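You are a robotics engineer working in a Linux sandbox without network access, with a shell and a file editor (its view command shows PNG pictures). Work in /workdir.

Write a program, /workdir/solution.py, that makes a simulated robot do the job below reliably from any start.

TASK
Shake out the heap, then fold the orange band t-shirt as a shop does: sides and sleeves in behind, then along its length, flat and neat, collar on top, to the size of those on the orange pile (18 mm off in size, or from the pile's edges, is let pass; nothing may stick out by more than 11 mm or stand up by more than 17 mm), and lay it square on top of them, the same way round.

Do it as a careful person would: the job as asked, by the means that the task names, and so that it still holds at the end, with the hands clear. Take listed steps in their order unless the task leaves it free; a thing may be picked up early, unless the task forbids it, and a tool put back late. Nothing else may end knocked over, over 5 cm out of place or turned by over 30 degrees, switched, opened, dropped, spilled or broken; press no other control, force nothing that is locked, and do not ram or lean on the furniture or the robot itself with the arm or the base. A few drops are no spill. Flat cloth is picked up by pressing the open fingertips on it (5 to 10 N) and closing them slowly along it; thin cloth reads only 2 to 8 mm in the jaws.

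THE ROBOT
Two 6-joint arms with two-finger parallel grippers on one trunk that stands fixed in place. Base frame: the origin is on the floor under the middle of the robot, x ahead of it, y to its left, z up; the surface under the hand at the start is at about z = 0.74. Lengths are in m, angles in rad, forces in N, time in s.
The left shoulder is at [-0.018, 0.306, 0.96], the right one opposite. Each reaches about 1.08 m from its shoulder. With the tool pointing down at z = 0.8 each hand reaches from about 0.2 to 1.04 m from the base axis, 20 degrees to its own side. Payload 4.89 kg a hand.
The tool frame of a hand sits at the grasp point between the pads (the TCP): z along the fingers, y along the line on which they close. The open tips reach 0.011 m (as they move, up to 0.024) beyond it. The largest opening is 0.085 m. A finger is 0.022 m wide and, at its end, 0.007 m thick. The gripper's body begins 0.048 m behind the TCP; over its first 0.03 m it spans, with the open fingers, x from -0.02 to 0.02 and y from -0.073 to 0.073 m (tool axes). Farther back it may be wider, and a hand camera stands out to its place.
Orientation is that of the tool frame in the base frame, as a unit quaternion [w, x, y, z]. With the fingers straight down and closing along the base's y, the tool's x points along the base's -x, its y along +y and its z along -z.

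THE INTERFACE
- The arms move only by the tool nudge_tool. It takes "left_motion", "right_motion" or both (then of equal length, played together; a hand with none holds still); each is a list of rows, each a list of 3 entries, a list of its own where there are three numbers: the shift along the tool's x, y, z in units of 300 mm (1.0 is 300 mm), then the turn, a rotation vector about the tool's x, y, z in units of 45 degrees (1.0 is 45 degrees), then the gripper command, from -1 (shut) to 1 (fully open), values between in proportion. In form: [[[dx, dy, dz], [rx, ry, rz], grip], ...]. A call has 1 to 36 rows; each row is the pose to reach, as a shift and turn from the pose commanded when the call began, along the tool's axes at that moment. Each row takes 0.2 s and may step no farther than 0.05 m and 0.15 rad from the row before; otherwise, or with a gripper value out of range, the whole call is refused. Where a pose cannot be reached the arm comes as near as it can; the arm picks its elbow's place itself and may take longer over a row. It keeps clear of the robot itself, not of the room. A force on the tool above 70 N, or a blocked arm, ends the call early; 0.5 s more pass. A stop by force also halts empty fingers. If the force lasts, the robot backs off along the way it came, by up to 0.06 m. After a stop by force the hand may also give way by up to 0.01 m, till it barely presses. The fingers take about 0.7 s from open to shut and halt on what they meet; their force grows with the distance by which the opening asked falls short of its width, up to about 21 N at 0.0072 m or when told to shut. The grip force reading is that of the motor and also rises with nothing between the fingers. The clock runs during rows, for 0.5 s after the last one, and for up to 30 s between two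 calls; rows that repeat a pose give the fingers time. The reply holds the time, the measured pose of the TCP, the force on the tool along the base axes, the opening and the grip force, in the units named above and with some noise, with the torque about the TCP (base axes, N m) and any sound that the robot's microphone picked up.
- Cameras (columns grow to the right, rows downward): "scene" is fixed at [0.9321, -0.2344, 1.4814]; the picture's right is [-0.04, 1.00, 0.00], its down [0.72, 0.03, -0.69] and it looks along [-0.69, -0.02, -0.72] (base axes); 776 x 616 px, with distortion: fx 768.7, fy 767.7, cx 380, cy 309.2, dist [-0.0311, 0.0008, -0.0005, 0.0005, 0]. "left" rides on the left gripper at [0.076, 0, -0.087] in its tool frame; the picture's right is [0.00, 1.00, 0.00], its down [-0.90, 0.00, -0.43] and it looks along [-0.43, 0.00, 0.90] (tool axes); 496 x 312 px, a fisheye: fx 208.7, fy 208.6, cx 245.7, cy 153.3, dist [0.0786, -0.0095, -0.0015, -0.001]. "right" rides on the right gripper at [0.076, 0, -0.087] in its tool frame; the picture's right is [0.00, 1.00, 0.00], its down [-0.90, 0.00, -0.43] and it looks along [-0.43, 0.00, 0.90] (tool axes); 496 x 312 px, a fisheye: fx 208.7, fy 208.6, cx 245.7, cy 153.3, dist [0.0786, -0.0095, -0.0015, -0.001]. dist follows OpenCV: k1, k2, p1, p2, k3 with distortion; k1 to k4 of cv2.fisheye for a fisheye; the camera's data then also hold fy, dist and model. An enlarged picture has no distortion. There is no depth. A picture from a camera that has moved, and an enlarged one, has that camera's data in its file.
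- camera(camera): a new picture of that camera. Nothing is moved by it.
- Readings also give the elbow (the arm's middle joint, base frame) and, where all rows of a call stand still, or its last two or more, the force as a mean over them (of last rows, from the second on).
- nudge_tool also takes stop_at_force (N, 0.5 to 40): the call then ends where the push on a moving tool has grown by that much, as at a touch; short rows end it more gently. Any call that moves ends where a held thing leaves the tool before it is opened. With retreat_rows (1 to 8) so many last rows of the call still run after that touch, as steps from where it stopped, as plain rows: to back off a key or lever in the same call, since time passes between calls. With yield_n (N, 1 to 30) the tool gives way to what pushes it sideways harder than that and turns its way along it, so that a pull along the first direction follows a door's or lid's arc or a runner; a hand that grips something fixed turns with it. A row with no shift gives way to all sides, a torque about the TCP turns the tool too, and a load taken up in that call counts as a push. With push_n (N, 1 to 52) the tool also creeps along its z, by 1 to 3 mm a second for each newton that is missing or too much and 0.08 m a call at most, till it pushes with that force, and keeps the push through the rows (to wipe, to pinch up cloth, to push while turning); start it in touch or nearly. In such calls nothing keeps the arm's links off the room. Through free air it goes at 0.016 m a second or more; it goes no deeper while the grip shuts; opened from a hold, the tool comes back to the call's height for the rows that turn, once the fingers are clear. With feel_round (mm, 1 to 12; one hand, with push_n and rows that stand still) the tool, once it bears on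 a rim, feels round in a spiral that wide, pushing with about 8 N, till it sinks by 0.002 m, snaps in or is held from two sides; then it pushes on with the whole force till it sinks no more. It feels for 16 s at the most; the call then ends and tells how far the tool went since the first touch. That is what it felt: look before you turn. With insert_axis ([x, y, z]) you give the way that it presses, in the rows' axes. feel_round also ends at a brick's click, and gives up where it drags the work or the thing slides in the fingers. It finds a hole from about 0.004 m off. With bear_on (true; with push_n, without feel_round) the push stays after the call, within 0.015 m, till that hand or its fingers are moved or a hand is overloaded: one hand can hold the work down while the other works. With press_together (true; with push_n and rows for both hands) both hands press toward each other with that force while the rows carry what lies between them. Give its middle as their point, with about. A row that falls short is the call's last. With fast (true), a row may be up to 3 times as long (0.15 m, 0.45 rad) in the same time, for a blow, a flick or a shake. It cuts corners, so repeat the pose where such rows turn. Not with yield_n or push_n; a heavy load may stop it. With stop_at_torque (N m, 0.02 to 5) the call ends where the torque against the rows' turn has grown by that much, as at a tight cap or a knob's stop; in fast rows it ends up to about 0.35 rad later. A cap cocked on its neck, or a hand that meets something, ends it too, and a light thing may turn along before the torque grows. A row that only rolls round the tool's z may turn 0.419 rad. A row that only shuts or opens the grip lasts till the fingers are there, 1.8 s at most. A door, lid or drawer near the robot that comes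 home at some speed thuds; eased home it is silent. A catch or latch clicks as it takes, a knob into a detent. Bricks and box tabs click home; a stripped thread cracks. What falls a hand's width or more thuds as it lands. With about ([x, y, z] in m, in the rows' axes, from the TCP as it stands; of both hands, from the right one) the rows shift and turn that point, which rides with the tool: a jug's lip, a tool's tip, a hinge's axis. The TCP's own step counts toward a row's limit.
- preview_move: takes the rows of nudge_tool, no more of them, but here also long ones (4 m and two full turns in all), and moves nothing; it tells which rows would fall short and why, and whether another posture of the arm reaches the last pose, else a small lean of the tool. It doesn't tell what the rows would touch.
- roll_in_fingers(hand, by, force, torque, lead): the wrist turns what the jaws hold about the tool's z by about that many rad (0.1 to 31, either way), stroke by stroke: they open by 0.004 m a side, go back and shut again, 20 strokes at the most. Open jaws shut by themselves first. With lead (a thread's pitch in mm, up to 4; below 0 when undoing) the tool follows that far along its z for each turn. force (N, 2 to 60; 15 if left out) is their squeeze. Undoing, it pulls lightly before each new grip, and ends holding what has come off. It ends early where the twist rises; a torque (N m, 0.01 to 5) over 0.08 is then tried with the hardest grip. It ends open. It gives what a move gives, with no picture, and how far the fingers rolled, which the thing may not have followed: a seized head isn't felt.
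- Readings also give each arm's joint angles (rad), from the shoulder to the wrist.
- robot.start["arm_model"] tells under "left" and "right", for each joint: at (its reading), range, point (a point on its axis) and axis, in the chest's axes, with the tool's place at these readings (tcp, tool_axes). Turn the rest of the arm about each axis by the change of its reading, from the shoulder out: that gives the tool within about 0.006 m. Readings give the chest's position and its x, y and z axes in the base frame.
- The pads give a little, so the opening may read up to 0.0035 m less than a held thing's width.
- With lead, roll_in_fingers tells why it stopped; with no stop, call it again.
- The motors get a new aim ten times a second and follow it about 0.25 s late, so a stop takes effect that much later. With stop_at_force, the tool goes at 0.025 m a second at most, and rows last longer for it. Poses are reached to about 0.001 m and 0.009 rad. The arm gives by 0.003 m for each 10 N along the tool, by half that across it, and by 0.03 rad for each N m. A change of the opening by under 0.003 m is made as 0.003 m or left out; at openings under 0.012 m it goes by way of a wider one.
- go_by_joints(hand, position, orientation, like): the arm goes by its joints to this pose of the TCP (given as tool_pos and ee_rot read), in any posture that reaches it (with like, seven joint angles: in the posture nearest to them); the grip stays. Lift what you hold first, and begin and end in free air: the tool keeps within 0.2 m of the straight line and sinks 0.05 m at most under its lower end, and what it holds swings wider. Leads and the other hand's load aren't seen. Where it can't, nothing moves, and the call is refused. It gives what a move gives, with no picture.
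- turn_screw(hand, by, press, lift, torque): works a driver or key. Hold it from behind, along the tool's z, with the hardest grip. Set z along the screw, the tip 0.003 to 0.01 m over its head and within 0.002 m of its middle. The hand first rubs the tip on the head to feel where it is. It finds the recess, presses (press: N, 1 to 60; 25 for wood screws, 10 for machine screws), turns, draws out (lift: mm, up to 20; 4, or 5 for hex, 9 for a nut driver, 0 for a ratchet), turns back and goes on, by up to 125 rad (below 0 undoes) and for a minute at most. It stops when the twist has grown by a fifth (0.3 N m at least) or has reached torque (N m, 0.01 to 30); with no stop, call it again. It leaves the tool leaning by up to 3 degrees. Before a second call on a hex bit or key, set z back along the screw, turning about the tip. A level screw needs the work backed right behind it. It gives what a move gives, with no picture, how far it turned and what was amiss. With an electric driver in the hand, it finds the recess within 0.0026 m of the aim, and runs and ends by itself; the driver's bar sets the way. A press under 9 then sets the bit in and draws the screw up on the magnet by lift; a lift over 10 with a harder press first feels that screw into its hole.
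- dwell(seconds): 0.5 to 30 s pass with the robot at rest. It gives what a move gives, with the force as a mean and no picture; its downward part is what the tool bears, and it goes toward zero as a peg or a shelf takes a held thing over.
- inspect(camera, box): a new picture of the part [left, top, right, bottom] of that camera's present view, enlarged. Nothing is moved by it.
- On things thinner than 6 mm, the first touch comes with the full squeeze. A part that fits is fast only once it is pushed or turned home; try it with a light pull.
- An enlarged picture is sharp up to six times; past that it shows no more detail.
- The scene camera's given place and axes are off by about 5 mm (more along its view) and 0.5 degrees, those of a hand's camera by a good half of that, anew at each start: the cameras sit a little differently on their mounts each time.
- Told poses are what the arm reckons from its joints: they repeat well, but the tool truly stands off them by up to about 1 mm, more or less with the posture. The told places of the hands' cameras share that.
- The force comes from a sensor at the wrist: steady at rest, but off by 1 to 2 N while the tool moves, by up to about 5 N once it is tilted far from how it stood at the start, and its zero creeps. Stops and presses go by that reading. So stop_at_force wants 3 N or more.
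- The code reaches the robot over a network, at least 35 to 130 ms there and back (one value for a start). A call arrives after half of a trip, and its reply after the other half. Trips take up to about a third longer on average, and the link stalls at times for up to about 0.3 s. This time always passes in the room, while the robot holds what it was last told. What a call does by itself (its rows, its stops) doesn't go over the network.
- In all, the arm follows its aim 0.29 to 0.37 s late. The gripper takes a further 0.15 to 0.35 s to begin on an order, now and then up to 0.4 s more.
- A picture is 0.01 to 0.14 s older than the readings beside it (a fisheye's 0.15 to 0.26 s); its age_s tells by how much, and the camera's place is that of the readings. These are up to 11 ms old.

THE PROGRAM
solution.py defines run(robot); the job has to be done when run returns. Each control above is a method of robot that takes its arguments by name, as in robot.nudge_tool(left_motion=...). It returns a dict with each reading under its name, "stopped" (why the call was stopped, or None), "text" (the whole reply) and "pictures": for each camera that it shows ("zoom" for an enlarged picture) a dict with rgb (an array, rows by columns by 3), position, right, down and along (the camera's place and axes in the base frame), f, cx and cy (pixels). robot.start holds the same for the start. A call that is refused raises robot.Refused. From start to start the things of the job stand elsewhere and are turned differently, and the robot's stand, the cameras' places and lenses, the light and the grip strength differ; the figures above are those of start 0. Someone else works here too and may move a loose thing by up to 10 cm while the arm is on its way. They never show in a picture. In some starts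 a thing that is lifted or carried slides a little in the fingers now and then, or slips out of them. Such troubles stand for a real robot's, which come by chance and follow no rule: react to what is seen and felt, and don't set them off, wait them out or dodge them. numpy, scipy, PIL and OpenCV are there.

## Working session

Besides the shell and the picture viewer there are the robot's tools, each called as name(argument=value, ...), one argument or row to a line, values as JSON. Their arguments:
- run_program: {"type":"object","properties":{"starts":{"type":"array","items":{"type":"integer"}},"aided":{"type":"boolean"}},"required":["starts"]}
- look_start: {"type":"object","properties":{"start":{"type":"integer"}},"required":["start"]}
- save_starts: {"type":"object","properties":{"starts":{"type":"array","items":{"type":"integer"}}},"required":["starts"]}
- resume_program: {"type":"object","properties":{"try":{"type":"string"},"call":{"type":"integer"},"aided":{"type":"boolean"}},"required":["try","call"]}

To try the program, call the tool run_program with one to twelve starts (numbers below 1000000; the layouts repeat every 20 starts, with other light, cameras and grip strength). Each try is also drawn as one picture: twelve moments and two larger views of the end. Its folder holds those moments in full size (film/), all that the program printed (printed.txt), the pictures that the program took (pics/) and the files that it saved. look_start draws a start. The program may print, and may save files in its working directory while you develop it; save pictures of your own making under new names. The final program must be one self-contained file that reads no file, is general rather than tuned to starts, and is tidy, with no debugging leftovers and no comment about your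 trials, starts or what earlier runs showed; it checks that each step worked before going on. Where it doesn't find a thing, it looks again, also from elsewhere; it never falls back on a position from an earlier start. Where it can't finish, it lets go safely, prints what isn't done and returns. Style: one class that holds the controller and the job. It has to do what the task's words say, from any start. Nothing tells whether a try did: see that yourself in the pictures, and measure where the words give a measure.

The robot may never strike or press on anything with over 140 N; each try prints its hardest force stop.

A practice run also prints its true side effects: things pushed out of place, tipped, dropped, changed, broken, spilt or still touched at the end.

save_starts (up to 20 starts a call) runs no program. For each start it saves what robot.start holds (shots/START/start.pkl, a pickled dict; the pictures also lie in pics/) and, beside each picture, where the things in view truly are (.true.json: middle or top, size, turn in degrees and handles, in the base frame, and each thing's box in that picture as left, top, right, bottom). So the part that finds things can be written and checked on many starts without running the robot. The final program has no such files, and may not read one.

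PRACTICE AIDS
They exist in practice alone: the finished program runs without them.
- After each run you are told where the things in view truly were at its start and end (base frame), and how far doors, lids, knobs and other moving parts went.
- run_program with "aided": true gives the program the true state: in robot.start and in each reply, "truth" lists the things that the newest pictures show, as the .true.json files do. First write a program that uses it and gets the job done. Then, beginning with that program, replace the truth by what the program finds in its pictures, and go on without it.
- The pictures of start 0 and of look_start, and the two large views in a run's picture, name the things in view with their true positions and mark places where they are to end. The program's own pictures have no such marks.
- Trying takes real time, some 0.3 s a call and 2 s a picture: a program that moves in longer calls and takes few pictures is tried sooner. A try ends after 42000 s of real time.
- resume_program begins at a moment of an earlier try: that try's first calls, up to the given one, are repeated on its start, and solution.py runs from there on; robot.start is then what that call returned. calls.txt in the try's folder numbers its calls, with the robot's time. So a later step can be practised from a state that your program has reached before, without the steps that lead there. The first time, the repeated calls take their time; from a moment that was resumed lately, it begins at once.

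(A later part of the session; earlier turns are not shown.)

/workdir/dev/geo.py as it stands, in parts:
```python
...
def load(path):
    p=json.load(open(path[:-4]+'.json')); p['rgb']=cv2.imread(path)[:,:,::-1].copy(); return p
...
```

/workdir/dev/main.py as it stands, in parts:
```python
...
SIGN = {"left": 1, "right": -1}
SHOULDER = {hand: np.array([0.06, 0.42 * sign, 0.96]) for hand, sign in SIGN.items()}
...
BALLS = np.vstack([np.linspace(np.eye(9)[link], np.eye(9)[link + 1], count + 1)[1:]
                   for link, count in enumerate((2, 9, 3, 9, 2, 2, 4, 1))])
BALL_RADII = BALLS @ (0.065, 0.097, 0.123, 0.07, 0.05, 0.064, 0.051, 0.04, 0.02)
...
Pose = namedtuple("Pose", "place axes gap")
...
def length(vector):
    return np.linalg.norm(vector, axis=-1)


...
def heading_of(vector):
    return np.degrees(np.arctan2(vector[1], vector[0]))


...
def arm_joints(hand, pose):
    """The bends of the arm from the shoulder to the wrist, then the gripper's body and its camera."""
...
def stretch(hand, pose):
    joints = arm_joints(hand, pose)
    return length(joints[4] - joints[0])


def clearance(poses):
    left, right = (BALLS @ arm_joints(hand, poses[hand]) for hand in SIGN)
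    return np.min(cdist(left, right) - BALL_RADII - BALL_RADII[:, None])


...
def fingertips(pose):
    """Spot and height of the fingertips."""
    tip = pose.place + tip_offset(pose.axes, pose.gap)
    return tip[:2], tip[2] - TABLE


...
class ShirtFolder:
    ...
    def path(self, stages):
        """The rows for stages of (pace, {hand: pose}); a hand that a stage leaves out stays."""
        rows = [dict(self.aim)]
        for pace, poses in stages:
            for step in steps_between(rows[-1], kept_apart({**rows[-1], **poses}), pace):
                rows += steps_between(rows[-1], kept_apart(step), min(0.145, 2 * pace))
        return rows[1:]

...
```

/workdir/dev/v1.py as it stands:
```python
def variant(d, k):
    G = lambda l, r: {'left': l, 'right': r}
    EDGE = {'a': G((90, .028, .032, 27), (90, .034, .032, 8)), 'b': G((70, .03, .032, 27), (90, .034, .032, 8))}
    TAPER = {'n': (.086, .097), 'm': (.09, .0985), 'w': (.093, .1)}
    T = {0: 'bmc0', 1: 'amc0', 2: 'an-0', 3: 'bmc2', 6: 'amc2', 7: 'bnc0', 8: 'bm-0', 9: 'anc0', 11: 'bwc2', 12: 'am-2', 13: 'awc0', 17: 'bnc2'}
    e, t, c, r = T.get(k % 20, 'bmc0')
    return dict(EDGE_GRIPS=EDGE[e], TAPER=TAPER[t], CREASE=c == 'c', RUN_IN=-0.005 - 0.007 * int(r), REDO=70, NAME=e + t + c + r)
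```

```bash
cd /workdir && cat > dev/t21.py <<'E'
import sys,numpy as np,pickle,glob; sys.path.insert(0,'/workdir/dev')
from main import *
import kin
# mock: last pose of the lay and least clearance per step
for k in sys.argv[1:]:
    rec=pickle.load(open(f'/tmp/mock/m_start{k}/rec.pkl','rb')); o=k; worst={}
    for who,both in rec:
        for b in both:
            P={h:Pose(b[h][0],b[h][1],(b[h][2]+1)*0.0425) for h in SIGN}
            if any(w in who for w in('stack','fold_length')): worst[who]=min(worst.get(who,1),kin.clearance(*P['left'][:2],*P['right'][:2]))
        if who=='stack<stack': last=P
    P=last; l,r=(BALLS@arm_joints(h,P[h]) for h in SIGN); D=cdist(l,r)-BALL_RADII-BALL_RADII[:,None]; sp=fingertips(P['left'])[0]
    print(k,np.round(sp,3),round(length(sp-SHOULDER['left'][:2]),3),f"tilt {np.degrees(np.arccos(-P['left'].axes[2,2])):.0f}@{heading_of(P['left'].axes[:,2]):.0f} st {stretch('left',P['left']):.3f} {stretch('right',P['right']):.3f}",round(1000*D.min()),[int(i) for i in np.unravel_index(D.argmin(),D.shape)],{w[:9]:round(1000*v) for w,v in worst.items()})
E
timeout 550 python3 dev/mock.py 344 345 350 354 355 356 358 359 | cut -c1-150; python3 dev/t21.py $(seq 340 359)
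```

```text
350 t 208.6 .122HffcLPs ['insp picture<picture(0)CK FAILED the shirt was not found', 'shirt wasLED the shirt was not found']
344 t 193.0 .12HffcLPs ['insp picture<picture(0)CK FAILED the shirt was not found', 'shirt wasLED the shirt was not found']
345 t 211.4 .12HHffcLPs ['insp picture<picture(0)CK FAILED the shirt was not found', 'shirt wasLED the shirt was not found']
354 t 208.8 .122HffcLPs ['insp picture<picture(0)CK FAILED the shirt was not found', 'shirt wasLED the shirt was not found']
355 t 211.4 .12HHffcLPs ['insp picture<picture(0)CK FAILED the shirt was not found', 'shirt wasLED the shirt was not found']
356 t 193.0 .12HffcLPs ['insp picture<picture(0)CK FAILED the shirt was not found', 'shirt wasLED the shirt was not found']
358 t 207.4 .122HffcLPs ['insp picture<picture(0)CK FAILED the shirt was not found', 'shirt wasLED the shirt was not found']
359 t 211.2 .12HHffcLPs ['insp picture<picture(0)CK FAILED the shirt was not found', 'shirt wasLED the shirt was not found']
340 [ 0.328 -0.642] 1.095 tilt 67@-72 st 0.816 0.308 -65 [26, 1] {'pinch<fol': 37, 'fold_leng': 16, 'let_go<fo': 48, 'hover<sta': 375, 'pinch<sta': 56, 'stack<sta': -36, 'let_go<st': -36}
341 [ 0.35  -0.609] 1.069 tilt 60@-89 st 0.792 0.308 6 [25, 1] {'pinch<fol': 37, 'fold_leng': 16, 'let_go<fo': 48, 'hover<sta': 375, 'pinch<sta': 48, 'stack<sta': 22, 'let_go<st': 44}
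342 [ 0.346 -0.557] 1.018 tilt 55@-88 st 0.741 0.237 4 [27, 1] {'pinch<fol': 37, 'fold_leng': 16, 'let_go<fo': 48, 'hover<sta': 375, 'pinch<sta': 48, 'stack<sta': 22, 'let_go<st': 33}
343 [ 0.342 -0.614] 1.072 tilt 59@-92 st 0.797 0.338 5 [25, 1] {'pinch<fol': 37, 'fold_leng': 16, 'let_go<fo': 48, 'hover<sta': 375, 'pinch<sta': 56, 'stack<sta': 45, 'let_go<st': 45}
344 [ 0.376 -0.601] 1.069 tilt 57@-82 st 0.789 0.326 2 [25, 1] {'pinch<fol': 37, 'fold_leng': 16, 'let_go<fo': 48, 'hover<sta': 375, 'pinch<sta': 56, 'stack<sta': 42, 'let_go<st': 42}
345 [ 0.405 -0.53 ] 1.011 tilt 55@-72 st 0.730 0.201 9 [26, 1] {'pinch<fol': 37, 'fold_leng': 16, 'let_go<fo': 48, 'hover<sta': 375, 'pinch<sta': 56, 'stack<sta': 44, 'let_go<st': 37}
346 [ 0.412 -0.53 ] 1.013 tilt 55@-68 st 0.732 0.175 3 [26, 1] {'pinch<fol': 37, 'fold_leng': 16, 'let_go<fo': 48, 'hover<sta': 375, 'pinch<sta': 48, 'stack<sta': 22, 'let_go<st': 37}
347 [ 0.342 -0.58 ] 1.039 tilt 55@-91 st 0.765 0.269 5 [25, 1] {'pinch<fol': 37, 'fold_leng': 16, 'let_go<fo': 48, 'hover<sta': 375, 'pinch<sta': 56, 'stack<sta': 44, 'let_go<st': 34}
348 [ 0.375 -0.544] 1.014 tilt 55@-79 st 0.734 0.181 8 [26, 1] {'pinch<fol': 37, 'fold_leng': 16, 'let_go<fo': 48, 'hover<sta': 375, 'pinch<sta': 56, 'stack<sta': 40, 'let_go<st': 34}
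349 [ 0.343 -0.607] 1.066 tilt 58@-90 st 0.790 0.263 3 [25, 1] {'pinch<fol': 37, 'fold_leng': 16, 'let_go<fo': 48, 'hover<sta': 375, 'pinch<sta': 48, 'stack<sta': 22, 'let_go<st': 38}
350 [ 0.377 -0.571] 1.04 tilt 55@-83 st 0.761 0.245 9 [25, 1] {'pinch<fol': 37, 'fold_leng': 16, 'let_go<fo': 48, 'hover<sta': 375, 'pinch<sta': 56, 'stack<sta': 44, 'let_go<st': 39}
351 [ 0.356 -0.612] 1.073 tilt 55@-90 st 0.798 0.290 2 [25, 1] {'pinch<fol': 37, 'fold_leng': 16, 'let_go<fo': 48, 'hover<sta': 375, 'pinch<sta': 56, 'stack<sta': 42, 'let_go<st': 47}
352 [ 0.36  -0.552] 1.017 tilt 55@-84 st 0.738 0.189 8 [27, 1] {'pinch<fol': 37, 'fold_leng': 16, 'let_go<fo': 48, 'hover<sta': 375, 'pinch<sta': 48, 'stack<sta': 22, 'let_go<st': 33}
353 [ 0.375 -0.601] 1.069 tilt 59@-83 st 0.789 0.359 9 [25, 1] {'pinch<fol': 37, 'fold_leng': 16, 'let_go<fo': 48, 'hover<sta': 375, 'pinch<sta': 48, 'stack<sta': 22, 'let_go<st': 40}
354 [ 0.375 -0.587] 1.055 tilt 55@-85 st 0.777 0.252 9 [25, 1] {'pinch<fol': 37, 'fold_leng': 16, 'let_go<fo': 48, 'hover<sta': 375, 'pinch<sta': 56, 'stack<sta': 43, 'let_go<st': 36}
355 [ 0.381 -0.594] 1.063 tilt 57@-82 st 0.783 0.334 4 [25, 1] {'pinch<fol': 37, 'fold_leng': 16, 'let_go<fo': 48, 'hover<sta': 375, 'pinch<sta': 56, 'stack<sta': 45, 'let_go<st': 46}
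356 [ 0.369 -0.558] 1.026 tilt 55@-82 st 0.747 0.232 7 [26, 1] {'pinch<fol': 37, 'fold_leng': 16, 'let_go<fo': 48, 'hover<sta': 375, 'pinch<sta': 56, 'stack<sta': 44, 'let_go<st': 36}
357 [ 0.368 -0.551] 1.019 tilt 55@-82 st 0.739 0.183 10 [27, 1] {'pinch<fol': 37, 'fold_leng': 16, 'let_go<fo': 48, 'hover<sta': 375, 'pinch<sta': 56, 'stack<sta': 43, 'let_go<st': 35}
358 [ 0.388 -0.592] 1.064 tilt 57@-80 st 0.783 0.349 8 [25, 1] {'pinch<fol': 37, 'fold_leng': 16, 'let_go<fo': 48, 'hover<sta': 375, 'pinch<sta': 56, 'stack<sta': 44, 'let_go<st': 48}
359 [ 0.37  -0.601] 1.067 tilt 58@-85 st 0.788 0.346 9 [25, 1] {'pinch<fol': 37, 'fold_leng': 16, 'let_go<fo': 48, 'hover<sta': 375, 'pinch<sta': 56, 'stack<sta': 44, 'let_go<st': 44}
```

```bash
cd /workdir && wc -l dev/main.py dev/wrap.py dev/v1.py
```

```text
 1112 dev/main.py
  130 dev/wrap.py
    7 dev/v1.py
 1249 total
```

```bash
cd /workdir && sed -n 1,420p dev/main.py
```

```text
"""Shakes out a heaped t-shirt, folds it as a shop does and lays it on the pile of folded ones.

Lengths are in m and angles in degrees. Heights count from the table top. On the shirt, v runs from
the middle of the hem to the collar and u across, to the left of v.
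"""
import re
import time
from collections import namedtuple

import cv2
import numpy as np
from scipy.spatial import cKDTree
from scipy.spatial.distance import cdist
from scipy.spatial.transform import Rotation

# The robot
SIGN = {"left": 1, "right": -1}
SHOULDER = {hand: np.array([0.06, 0.42 * sign, 0.96]) for hand, sign in SIGN.items()}
UPPER_ARM, FOREARM = 0.425, 0.392
LEAST_STRETCH, MOST_STRETCH = 0.17, 0.812
WIDE_OPEN = 0.085
CAMERA_PLACE = np.array([0.076, 0.0, -0.087])
CAMERA_AXES = np.array([[0.0, 1.0, 0.0], [-0.903, 0.0, -0.43], [-0.43, 0.0, 0.903]])
QUICK, BRISK, STEADY, GENTLE = 0.12, 0.09, 0.06, 0.03  # travel in one row
TIME_ALLOWED = 30000

# An arm counts as a string of balls along its links: their shares in each joint, and their radii
BALLS = np.vstack([np.linspace(np.eye(9)[link], np.eye(9)[link + 1], count + 1)[1:]
                   for link, count in enumerate((2, 9, 3, 9, 2, 2, 4, 1))])
BALL_RADII = BALLS @ (0.065, 0.097, 0.123, 0.07, 0.05, 0.064, 0.051, 0.04, 0.02)

# The table, and the map that pictures are redrawn to
TABLE = 0.74
PILE_TOP = 0.041
MAP_CORNER = np.array([0.2, -1.0])
MAP_CELL = 0.002
MAP_SIZE = (600, 500)
VIEWPOINTS = ((0.66, -0.26), (0.52, -0.15), (0.8, -0.5), (0.5, -0.5))

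# The shirt
HEM_CORNER = np.array([0.172, 0.0])
HALF_SHIRT = np.array([HEM_CORNER, (0.175, 0.278), (0.212, 0.264), (0.269, 0.355),
                       (0.15, 0.436), (0.056, 0.48), (0.03, 0.463)])
SHIRT = np.vstack([HALF_SHIRT, HALF_SHIRT[::-1] * (-1, 1)])
LOWER_BODY = np.array([(0.174, 0.23), HEM_CORNER, HEM_CORNER * (-1, 1), (-0.174, 0.23)])
SIDE_FOLD = np.array([(0.09, 0.0), (0.0985, 0.48)])  # it tapers, so that the hem stays hidden behind

Pose = namedtuple("Pose", "place axes gap")
Frame = namedtuple("Frame", "origin heading")
Patch = namedtuple("Patch", "points rim printed")
Tip = namedtuple("Tip", "place outward")
Grab = namedtuple("Grab", "anchor outward yaw lean gap step")


class Setback(Exception):
    """A step went wrong in such a way that the shirt has to be shaken out anew."""


class Missed(Setback):
    """A pinch came up empty; the shirt still lies as it did."""


# ---------------------------------------------------------------- geometry

def length(vector):
    return np.linalg.norm(vector, axis=-1)


def unit(vector):
    return np.asarray(vector, float) / (length(vector) + 1e-12)


def direction(heading):
    return np.array([np.cos(np.radians(heading)), np.sin(np.radians(heading))])


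def heading_of(vector):
    return np.degrees(np.arctan2(vector[1], vector[0]))


def nearest_angle(angle, to, period=360):
    return (angle - to + period / 2) % period - period / 2 + to


def frame_axes(frame):
    return np.array([direction(frame.heading + 90), direction(frame.heading)])


def to_world(frame, points):
    return frame.origin + np.asarray(points) @ frame_axes(frame)


def to_local(frame, points):
    return (points - frame.origin) @ frame_axes(frame).T


def along_line(corners, step=0.008):
    return np.vstack([np.linspace(a, b, max(1, int(length(b - a) / step)), endpoint=False)
                      for a, b in zip(corners, corners[1:])])


def half_width(v):
    """Of the shirt with its sides folded in; a fold bulges a little."""
    return np.interp(v, SIDE_FOLD[:, 1], SIDE_FOLD[:, 0]) + 0.003


def outline(folded=()):
    """Points round the flat shirt, with the given sides folded in."""
    points = along_line(np.vstack([SHIRT, SHIRT[:1]]))
    for side in folded:
        points[:, 0] = side * np.minimum(side * points[:, 0], half_width(points[:, 1]))
    return points


def fit(model, rim, frame, scales=(0.02, 0.012, 0.008, 0.005, 0.005), rounds=4):
    """Slides and turns the model's points onto the rim. Gives their frame and how far each is off."""
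    tree = cKDTree(rim)
    for scale in np.repeat(scales, rounds):
        points = to_world(frame, model)
        off, nearest = tree.query(points)
        weights = 1 / (1 + (off / scale) ** 2)
        middle = np.average(points, 0, weights)
        arm, pull = points - middle, rim[nearest] - points
        turn = weights @ (arm[:, 0] * pull[:, 1] - arm[:, 1] * pull[:, 0]) / (weights @ length(arm) ** 2)
        swing = turn * np.array([-1, 1]) * (frame.origin - middle)[::-1]
        frame = Frame(frame.origin + swing + np.average(pull, 0, weights), frame.heading + np.degrees(turn))
    return frame, tree.query(to_world(frame, model))[0]


def fit_box(rim, heading):
    """The frame in the middle of a folded shirt, turned to its straight sides, and its width and length."""
    frame = Frame(rim.mean(0), heading)
    for _ in range(4):
        local = to_local(frame, rim)
        low, high = np.percentile(local, (4, 96), axis=0)
        local -= (low + high) / 2
        sides = local[np.abs(local[:, 1]) < 0.36 * (high - low)[1]]
        slope = np.mean([np.polyfit(*sides[sides[:, 0] * side > 0].T[::-1], 1)[0] for side in (1, -1)])
        frame = Frame(to_world(frame, (low + high) / 2), frame.heading + np.degrees(np.arctan(slope)))
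    return frame, high - low


# ---------------------------------------------------------------- hand poses

def swing_to(hand, place):
    """The heading of the arm's plane with its wrist over this place."""
    way = np.subtract(place[:2], SHOULDER[hand][:2])
    return heading_of(way) + SIGN[hand] * np.degrees(np.arcsin(min(1, 0.134 / length(way))))


def arm_joints(hand, pose):
    """The bends of the arm from the shoulder to the wrist, then the gripper's body and its camera."""
    shoulder, fingers = SHOULDER[hand], pose.axes[:, 2]
    wrist = pose.place - 0.242 * fingers
    ahead = np.append(direction(swing_to(hand, wrist)), 0)
    aside = np.array([-ahead[1], ahead[0], 0])
    knuckle = wrist - 0.1 * unit(np.cross(fingers, aside))
    end = knuckle - aside * ((knuckle - shoulder) @ aside)
    span = np.clip(length(end - shoulder), 0.05, MOST_STRETCH)
    rise = (np.arctan2(end[2] - shoulder[2], (end - shoulder) @ ahead)
            + np.arccos((span ** 2 + UPPER_ARM ** 2 - FOREARM ** 2) / (2 * UPPER_ARM * span)))
    elbow = shoulder + UPPER_ARM * (np.cos(rise) * ahead + (0, 0, np.sin(rise)))
    inward = -0.138 * SIGN[hand] * aside
    return np.array([shoulder, shoulder + inward, elbow + inward, elbow, end, knuckle, wrist,
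                     pose.place - 0.07 * fingers, pose.place + pose.axes @ CAMERA_PLACE])


def stretch(hand, pose):
    joints = arm_joints(hand, pose)
    return length(joints[4] - joints[0])


def clearance(poses):
    left, right = (BALLS @ arm_joints(hand, poses[hand]) for hand in SIGN)
    return np.min(cdist(left, right) - BALL_RADII - BALL_RADII[:, None])


def tip_offset(axes, gap):
    """From the TCP to the point between the fingertips, taken at the level of their lowest corner."""
    beyond = 0.024 - 0.057 + np.sqrt(0.057 ** 2 - (gap / 2 - 0.005) ** 2)
    return beyond * axes[:, 2] - (0, 0, (gap / 2 + 0.007) * abs(axes[2, 1]) + 0.011 * abs(axes[2, 0]))


def fingertips(pose):
    """Spot and height of the fingertips."""
    tip = pose.place + tip_offset(pose.axes, pose.gap)
    return tip[:2], tip[2] - TABLE


def leaned(lean):
    return cv2.Rodrigues(np.radians((lean[1], -lean[0], 0.0)))[0]


def yawed(yaw):
    return Rotation.from_euler("z", yaw, degrees=True).as_matrix()


def pose_at(hand, spot, height, axes, gap):
    """Fingertips over the spot, the tool swung outward from these axes as far as reach needs."""
    farthest = unit((*unit(np.subtract(spot, SHOULDER[hand][:2])), -0.37))
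    pivot, tried = unit(np.cross(axes[:, 2], farthest)), []
    for more in np.arange(0, np.arccos(min(1, axes[:, 2] @ farthest)) + 0.01, 0.035):
        turned = cv2.Rodrigues(more * pivot)[0] @ axes
        pose = Pose(np.array([*spot, TABLE + height]) - tip_offset(turned, gap), turned, gap)
        tried.append((stretch(hand, pose), more, pose))
        if tried[-1][0] < MOST_STRETCH:
            break
    return min(tried)[2]


def kept_apart(poses):
    """The poses of both hands, one of them swung about its fingertips to let the other arm pass.

    Where the arms cross, the nearer hand lies down; side by side, the left one turns its wrist forward.
    """
    beyond = fingertips(poses["left"])[0][0] - fingertips(poses["right"])[0][0]
    hand = "right" if beyond > 0.1 else "left"
    (spot, height), (_, axes, gap) = fingertips(poses[hand]), poses[hand]
    flattest = min(np.cos(np.radians(np.interp(height, (0.01, 0.08, 0.2), (40, 60, 78)))), -axes[2, 2] - 0.001)
    options = [(clearance(poses), 0, poses)]
    for more in range(3, 80, 3):
        turned = (leaned((0, -SIGN[hand] * more)) if abs(beyond) > 0.1 else yawed(-more)) @ axes
        if options[-1][0] > 0 or -turned[2, 2] < flattest:
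            break
        option = {**poses, hand: pose_at(hand, spot, height, turned, gap)}
        if stretch(hand, option[hand]) > MOST_STRETCH:
            break
        options.append((clearance(option), more, option))
    return max(options)[2]


def hand_pose(hand, spot, height, yaw, lean=(0, 0), gap=0.0):
    """Fingers down but for `lean`, the level direction and angle that they point aside by."""
    return pose_at(hand, spot, height, leaned(lean) @ yawed(yaw) * (-1, 1, -1), gap)


def turn_between(start, end):
    return Rotation.from_matrix(start.axes.T @ end.axes).as_rotvec()


def blend(start, end, part):
    turn = Rotation.from_rotvec(part * turn_between(start, end)).as_matrix()
    return Pose(start.place + part * (end.place - start.place), start.axes @ turn,
                start.gap + part * (end.gap - start.gap))


def steps_between(start, end, pace):
    """Evenly spaced poses of both hands, up to and with the last."""
    count = int(np.ceil(max(max(length(end[hand].place - start[hand].place) / pace,
                                length(turn_between(start[hand], end[hand])) / min(0.38, 0.08 + 4 * pace), 1)
                            for hand in SIGN)))
    return [{hand: blend(start[hand], end[hand], (i + 1) / count) for hand in SIGN} for i in range(count)]


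def row(start, pose):
    return [((pose.place - start.place) @ start.axes / 0.3).tolist(),
            (turn_between(start, pose) / (np.pi / 4)).tolist(),
            float(np.clip(2 * pose.gap / WIDE_OPEN - 1, -1, 1))]


def grab_at(hand, edge, outward, bite, lean=(0, 0), step=0.0, turn=0):
    """A pinch of so much of this edge. The hand's yaw leaves room for the turn that is to follow.

    One finger presses on the cloth at the anchor, `step` higher than the other on a thick fold.
    """
    yaw = nearest_angle(heading_of(outward) - 90, swing_to(hand, edge) - np.clip(turn / 2, -78, 78), 180)
    return Grab(edge - bite * outward, outward, yaw, np.array(lean, float), bite + 0.016, step)


def pinch_pose(hand, grab, height, shut=0.0):
    gap = grab.gap * (1 - shut)
    inward = max(5, np.degrees(np.arctan(grab.step / (gap + 0.014))))
    spot = grab.anchor + (gap / 2 + 0.004 * shut) * grab.outward
    return hand_pose(hand, spot, height, grab.yaw, grab.lean - inward * grab.outward, gap)


def held_pose(hand, grab, spot, height, turn, lean):
    """The hand with the cloth of this grab turned by the matrix `turn` from how it lay.

    The fingers point in from the edge as nearly in the cloth's plane as this much lean allows.
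    """
    axes = turn @ leaned(-90 * grab.outward) @ yawed(grab.yaw) * (-1, 1, -1)
    excess = max(0, np.degrees(np.arccos(np.clip(-axes[2, 2], -1, 1))) - lean)
    raised = leaned(-excess * unit(axes[:2, 2])) @ turn @ leaned(-90 * grab.outward)
    return pose_at(hand, spot, height, raised @ leaned(grab.lean) @ yawed(grab.yaw) * (-1, 1, -1), 0.0)


def page_turn(grabs, held, line, outward, heights, leans, parts, allowance):
    """Stages that carry the held places in an arc back over the fold line; the parts run from 0 to 1."""
    for part in parts:
        turn = leaned(np.interp(part, (0, 0.3, 0.6, 1), (0, 75, 105, 180)) * outward)
        poses = {}
        for hand, grab in grabs.items():
            start = (held[hand] - line) @ outward
            radius = start - allowance * part
            spot = held[hand] + (radius * np.cos(np.pi * part) - start) * outward
            height = max(0.015 * (part == 0), 0.004 + (heights[hand] - 0.004) * part + 0.8 * radius * np.sin(np.pi * part))
            poses[hand] = held_pose(hand, grab, spot, height, turn, np.interp(part, (0, 0.5, 1), leans[hand]))
        yield STEADY if part else GENTLE, poses


def plan_grabs(tips, turn=0, way=None):
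    """Pinches of these tips, closing along `way` or as nearly so as the arms allow; None if there are none."""
    options = sorted(((swivel, slant) for swivel in range(-90, 91, 15) for slant in range(-32, 33, 8)),
                     key=lambda option: abs(option[0]) + 2 * abs(option[1]))
    grabs, poses = {}, {}
    for hand in sorted(tips, key=lambda hand: -tips[hand].place[0]):
        place, outward = tips[hand]
        for swivel, slant in options:
            heading = heading_of(outward if way is None else way) + swivel
            closing = direction(heading)
            if closing @ outward < -0.01:
                continue
            grabs[hand] = grab_at(hand, place - 0.022 * outward + 0.02 * closing, closing, 0.028,
                                  slant * direction(heading + 90), turn=turn)
            pose = poses[hand] = pinch_pose(hand, grabs[hand], 0.0)
            if (0.03 < -pose.axes[:2, 2] @ closing < 0.16 and pose.axes[2, 2] < -0.82
                    and LEAST_STRETCH < stretch(hand, pose) and (len(poses) < 2 or clearance(poses) > 0)):
                break
        else:
            return None
    return grabs


# ---------------------------------------------------------------- pictures

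def top_view(picture, height):
    """The picture redrawn as a map of the level plane at this height."""
    lens = np.array([[picture["f"], 0, picture["cx"]], [0, picture["f"], picture["cy"]], [0, 0, 1]])
    axes = np.array([picture["right"], picture["down"], picture["along"]])
    corner = np.array([*MAP_CORNER, TABLE + height]) - picture["position"]
    plane = np.column_stack([(0, MAP_CELL, 0), (MAP_CELL, 0, 0), corner])
    return cv2.warpPerspective(picture["rgb"], lens @ axes @ plane, MAP_SIZE,
                               flags=cv2.INTER_LINEAR | cv2.WARP_INVERSE_MAP)


def disk(radius):
    return cv2.getStructuringElement(cv2.MORPH_ELLIPSE, (2 * round(radius / MAP_CELL) + 1,) * 2)


def filled(points):
    """Map mask of the convex hull of these places."""
    cells = np.round((points - MAP_CORNER) / MAP_CELL).astype(np.int32)[:, ::-1].copy()
    return cv2.fillConvexPoly(np.zeros(MAP_SIZE[::-1], np.uint8), cv2.convexHull(cells), 1)


def places(mask):
    return MAP_CORNER + MAP_CELL * np.argwhere(mask)


def area(patch):
    return len(patch.points) * MAP_CELL ** 2


def enclosing(patch):
    """Middle and radius of the smallest circle round a patch."""
    return cv2.minEnclosingCircle(patch.rim.astype(np.float32))


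def cloth_patches(image, hidden=None):
    """The orange patches on the table, the largest first. Colours are judged against the wood's."""
    red, green, blue = cv2.split(cv2.GaussianBlur(image.astype(np.float32), (0, 0), 0.7) + 1)
    green, blue = np.log(green / red), np.log(blue / red)
    wood = (red > 70) & (green > -0.48) & (green < -0.1) & (blue < -0.25)
    if wood.sum() < 500:
        return []
    green, blue = green - np.median(green[wood]), blue - np.median(blue[wood])
    wood = (red > 0.3 * np.median(red[wood])) & (np.abs(green) < 0.12) & (np.abs(blue) < 0.25)
    orange = (red > 25) & (green < -0.21) & (green > -0.8) & (blue < -0.12)
    bright = (orange & (red > 0.4 * np.median(red[wood]))) | wood
    _, labels, stats, _ = cv2.connectedComponentsWithStats(
        cv2.morphologyEx(bright.astype(np.uint8), cv2.MORPH_OPEN, disk(0.006)))
    table = filled(places((labels == 1 + np.argmax(stats[1:, cv2.CC_STAT_AREA])) & wood)) > 0
    orange &= table
    if hidden is not None:
        orange &= hidden == 0
    pale = (blue > 0.05) & (green > -0.1)
    inked = (green < -0.1) | (pale & (blue > 0.15) & (red > 0.92 * np.median(red[wood])))
    near = cv2.dilate(cv2.morphologyEx(orange.astype(np.uint8), cv2.MORPH_OPEN, disk(0.008)), disk(0.024))
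    mask = cv2.morphologyEx(orange * near, cv2.MORPH_CLOSE, disk(0.008))
    mask = cv2.morphologyEx(mask | (inked * cv2.morphologyEx(mask, cv2.MORPH_CLOSE, disk(0.03))), cv2.MORPH_CLOSE, disk(0.008))
    patches = []
    for contour in cv2.findContours(cv2.morphologyEx(mask, cv2.MORPH_OPEN, disk(0.004)),
                                    cv2.RETR_EXTERNAL, cv2.CHAIN_APPROX_NONE)[0]:
        if cv2.contourArea(contour) * MAP_CELL ** 2 > 0.01:
            inside = cv2.drawContours(np.zeros_like(mask), [contour], 0, 1, cv2.FILLED) > 0
            patches.append(Patch(places(inside), MAP_CORNER + MAP_CELL * contour[:, 0, ::-1], places(inside & pale)))
    return sorted(patches, key=area, reverse=True)


def corners_of(patch, radius=0.04):
    """The tips of a patch, the sharpest first."""
    hull = cv2.convexHull(patch.rim.astype(np.float32))
    rim = np.array([place for place in patch.rim if cv2.pointPolygonTest(hull, tuple(place), True) < 0.004])
    tree = cKDTree(patch.points[::3])
    around = tree.query_ball_point(rim, radius)
    share = np.array([len(near) for near in around]) * 3 * MAP_CELL ** 2 / (np.pi * radius ** 2)
    tips = []
    for i in np.argsort(share):
        if (share[i] < 0.4 or not tips) and all(length(rim[i] - place) > 0.05 for place, _ in tips):
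            tips.append(Tip(rim[i], unit(rim[i] - tree.data[around[i]].mean(0))))
    return tips


def loose_end(patch):
    """The tab that pokes out most clearly between two notches of the rim; likely a cuff or a corner."""
    before, after = patch.rim - np.roll(patch.rim, 7, 0), np.roll(patch.rim, -7, 0) - patch.rim
    bend = np.arctan2(before[:, 0] * after[:, 1] - before[:, 1] * after[:, 0], np.sum(before * after, 1))
    bend *= np.sign(bend.sum())
    notches = [np.max([-np.roll(bend, side * cells) for cells in range(20)], 0) for side in (1, -1)]
    place = patch.rim[np.argmax(np.minimum(bend, 2 * np.minimum(*notches)))]
    return Tip(place, unit(place - patch.points[length(patch.points - place) < 0.04].mean(0)))


def nearest_tips(tips, marks, within):
    """The tips at these two places, or None."""
    found = [min(tips, key=lambda tip: length(tip.place - mark)) for mark in marks]
    return found if all(length(tip.place - mark) < within for tip, mark in zip(found, marks)) else None
```

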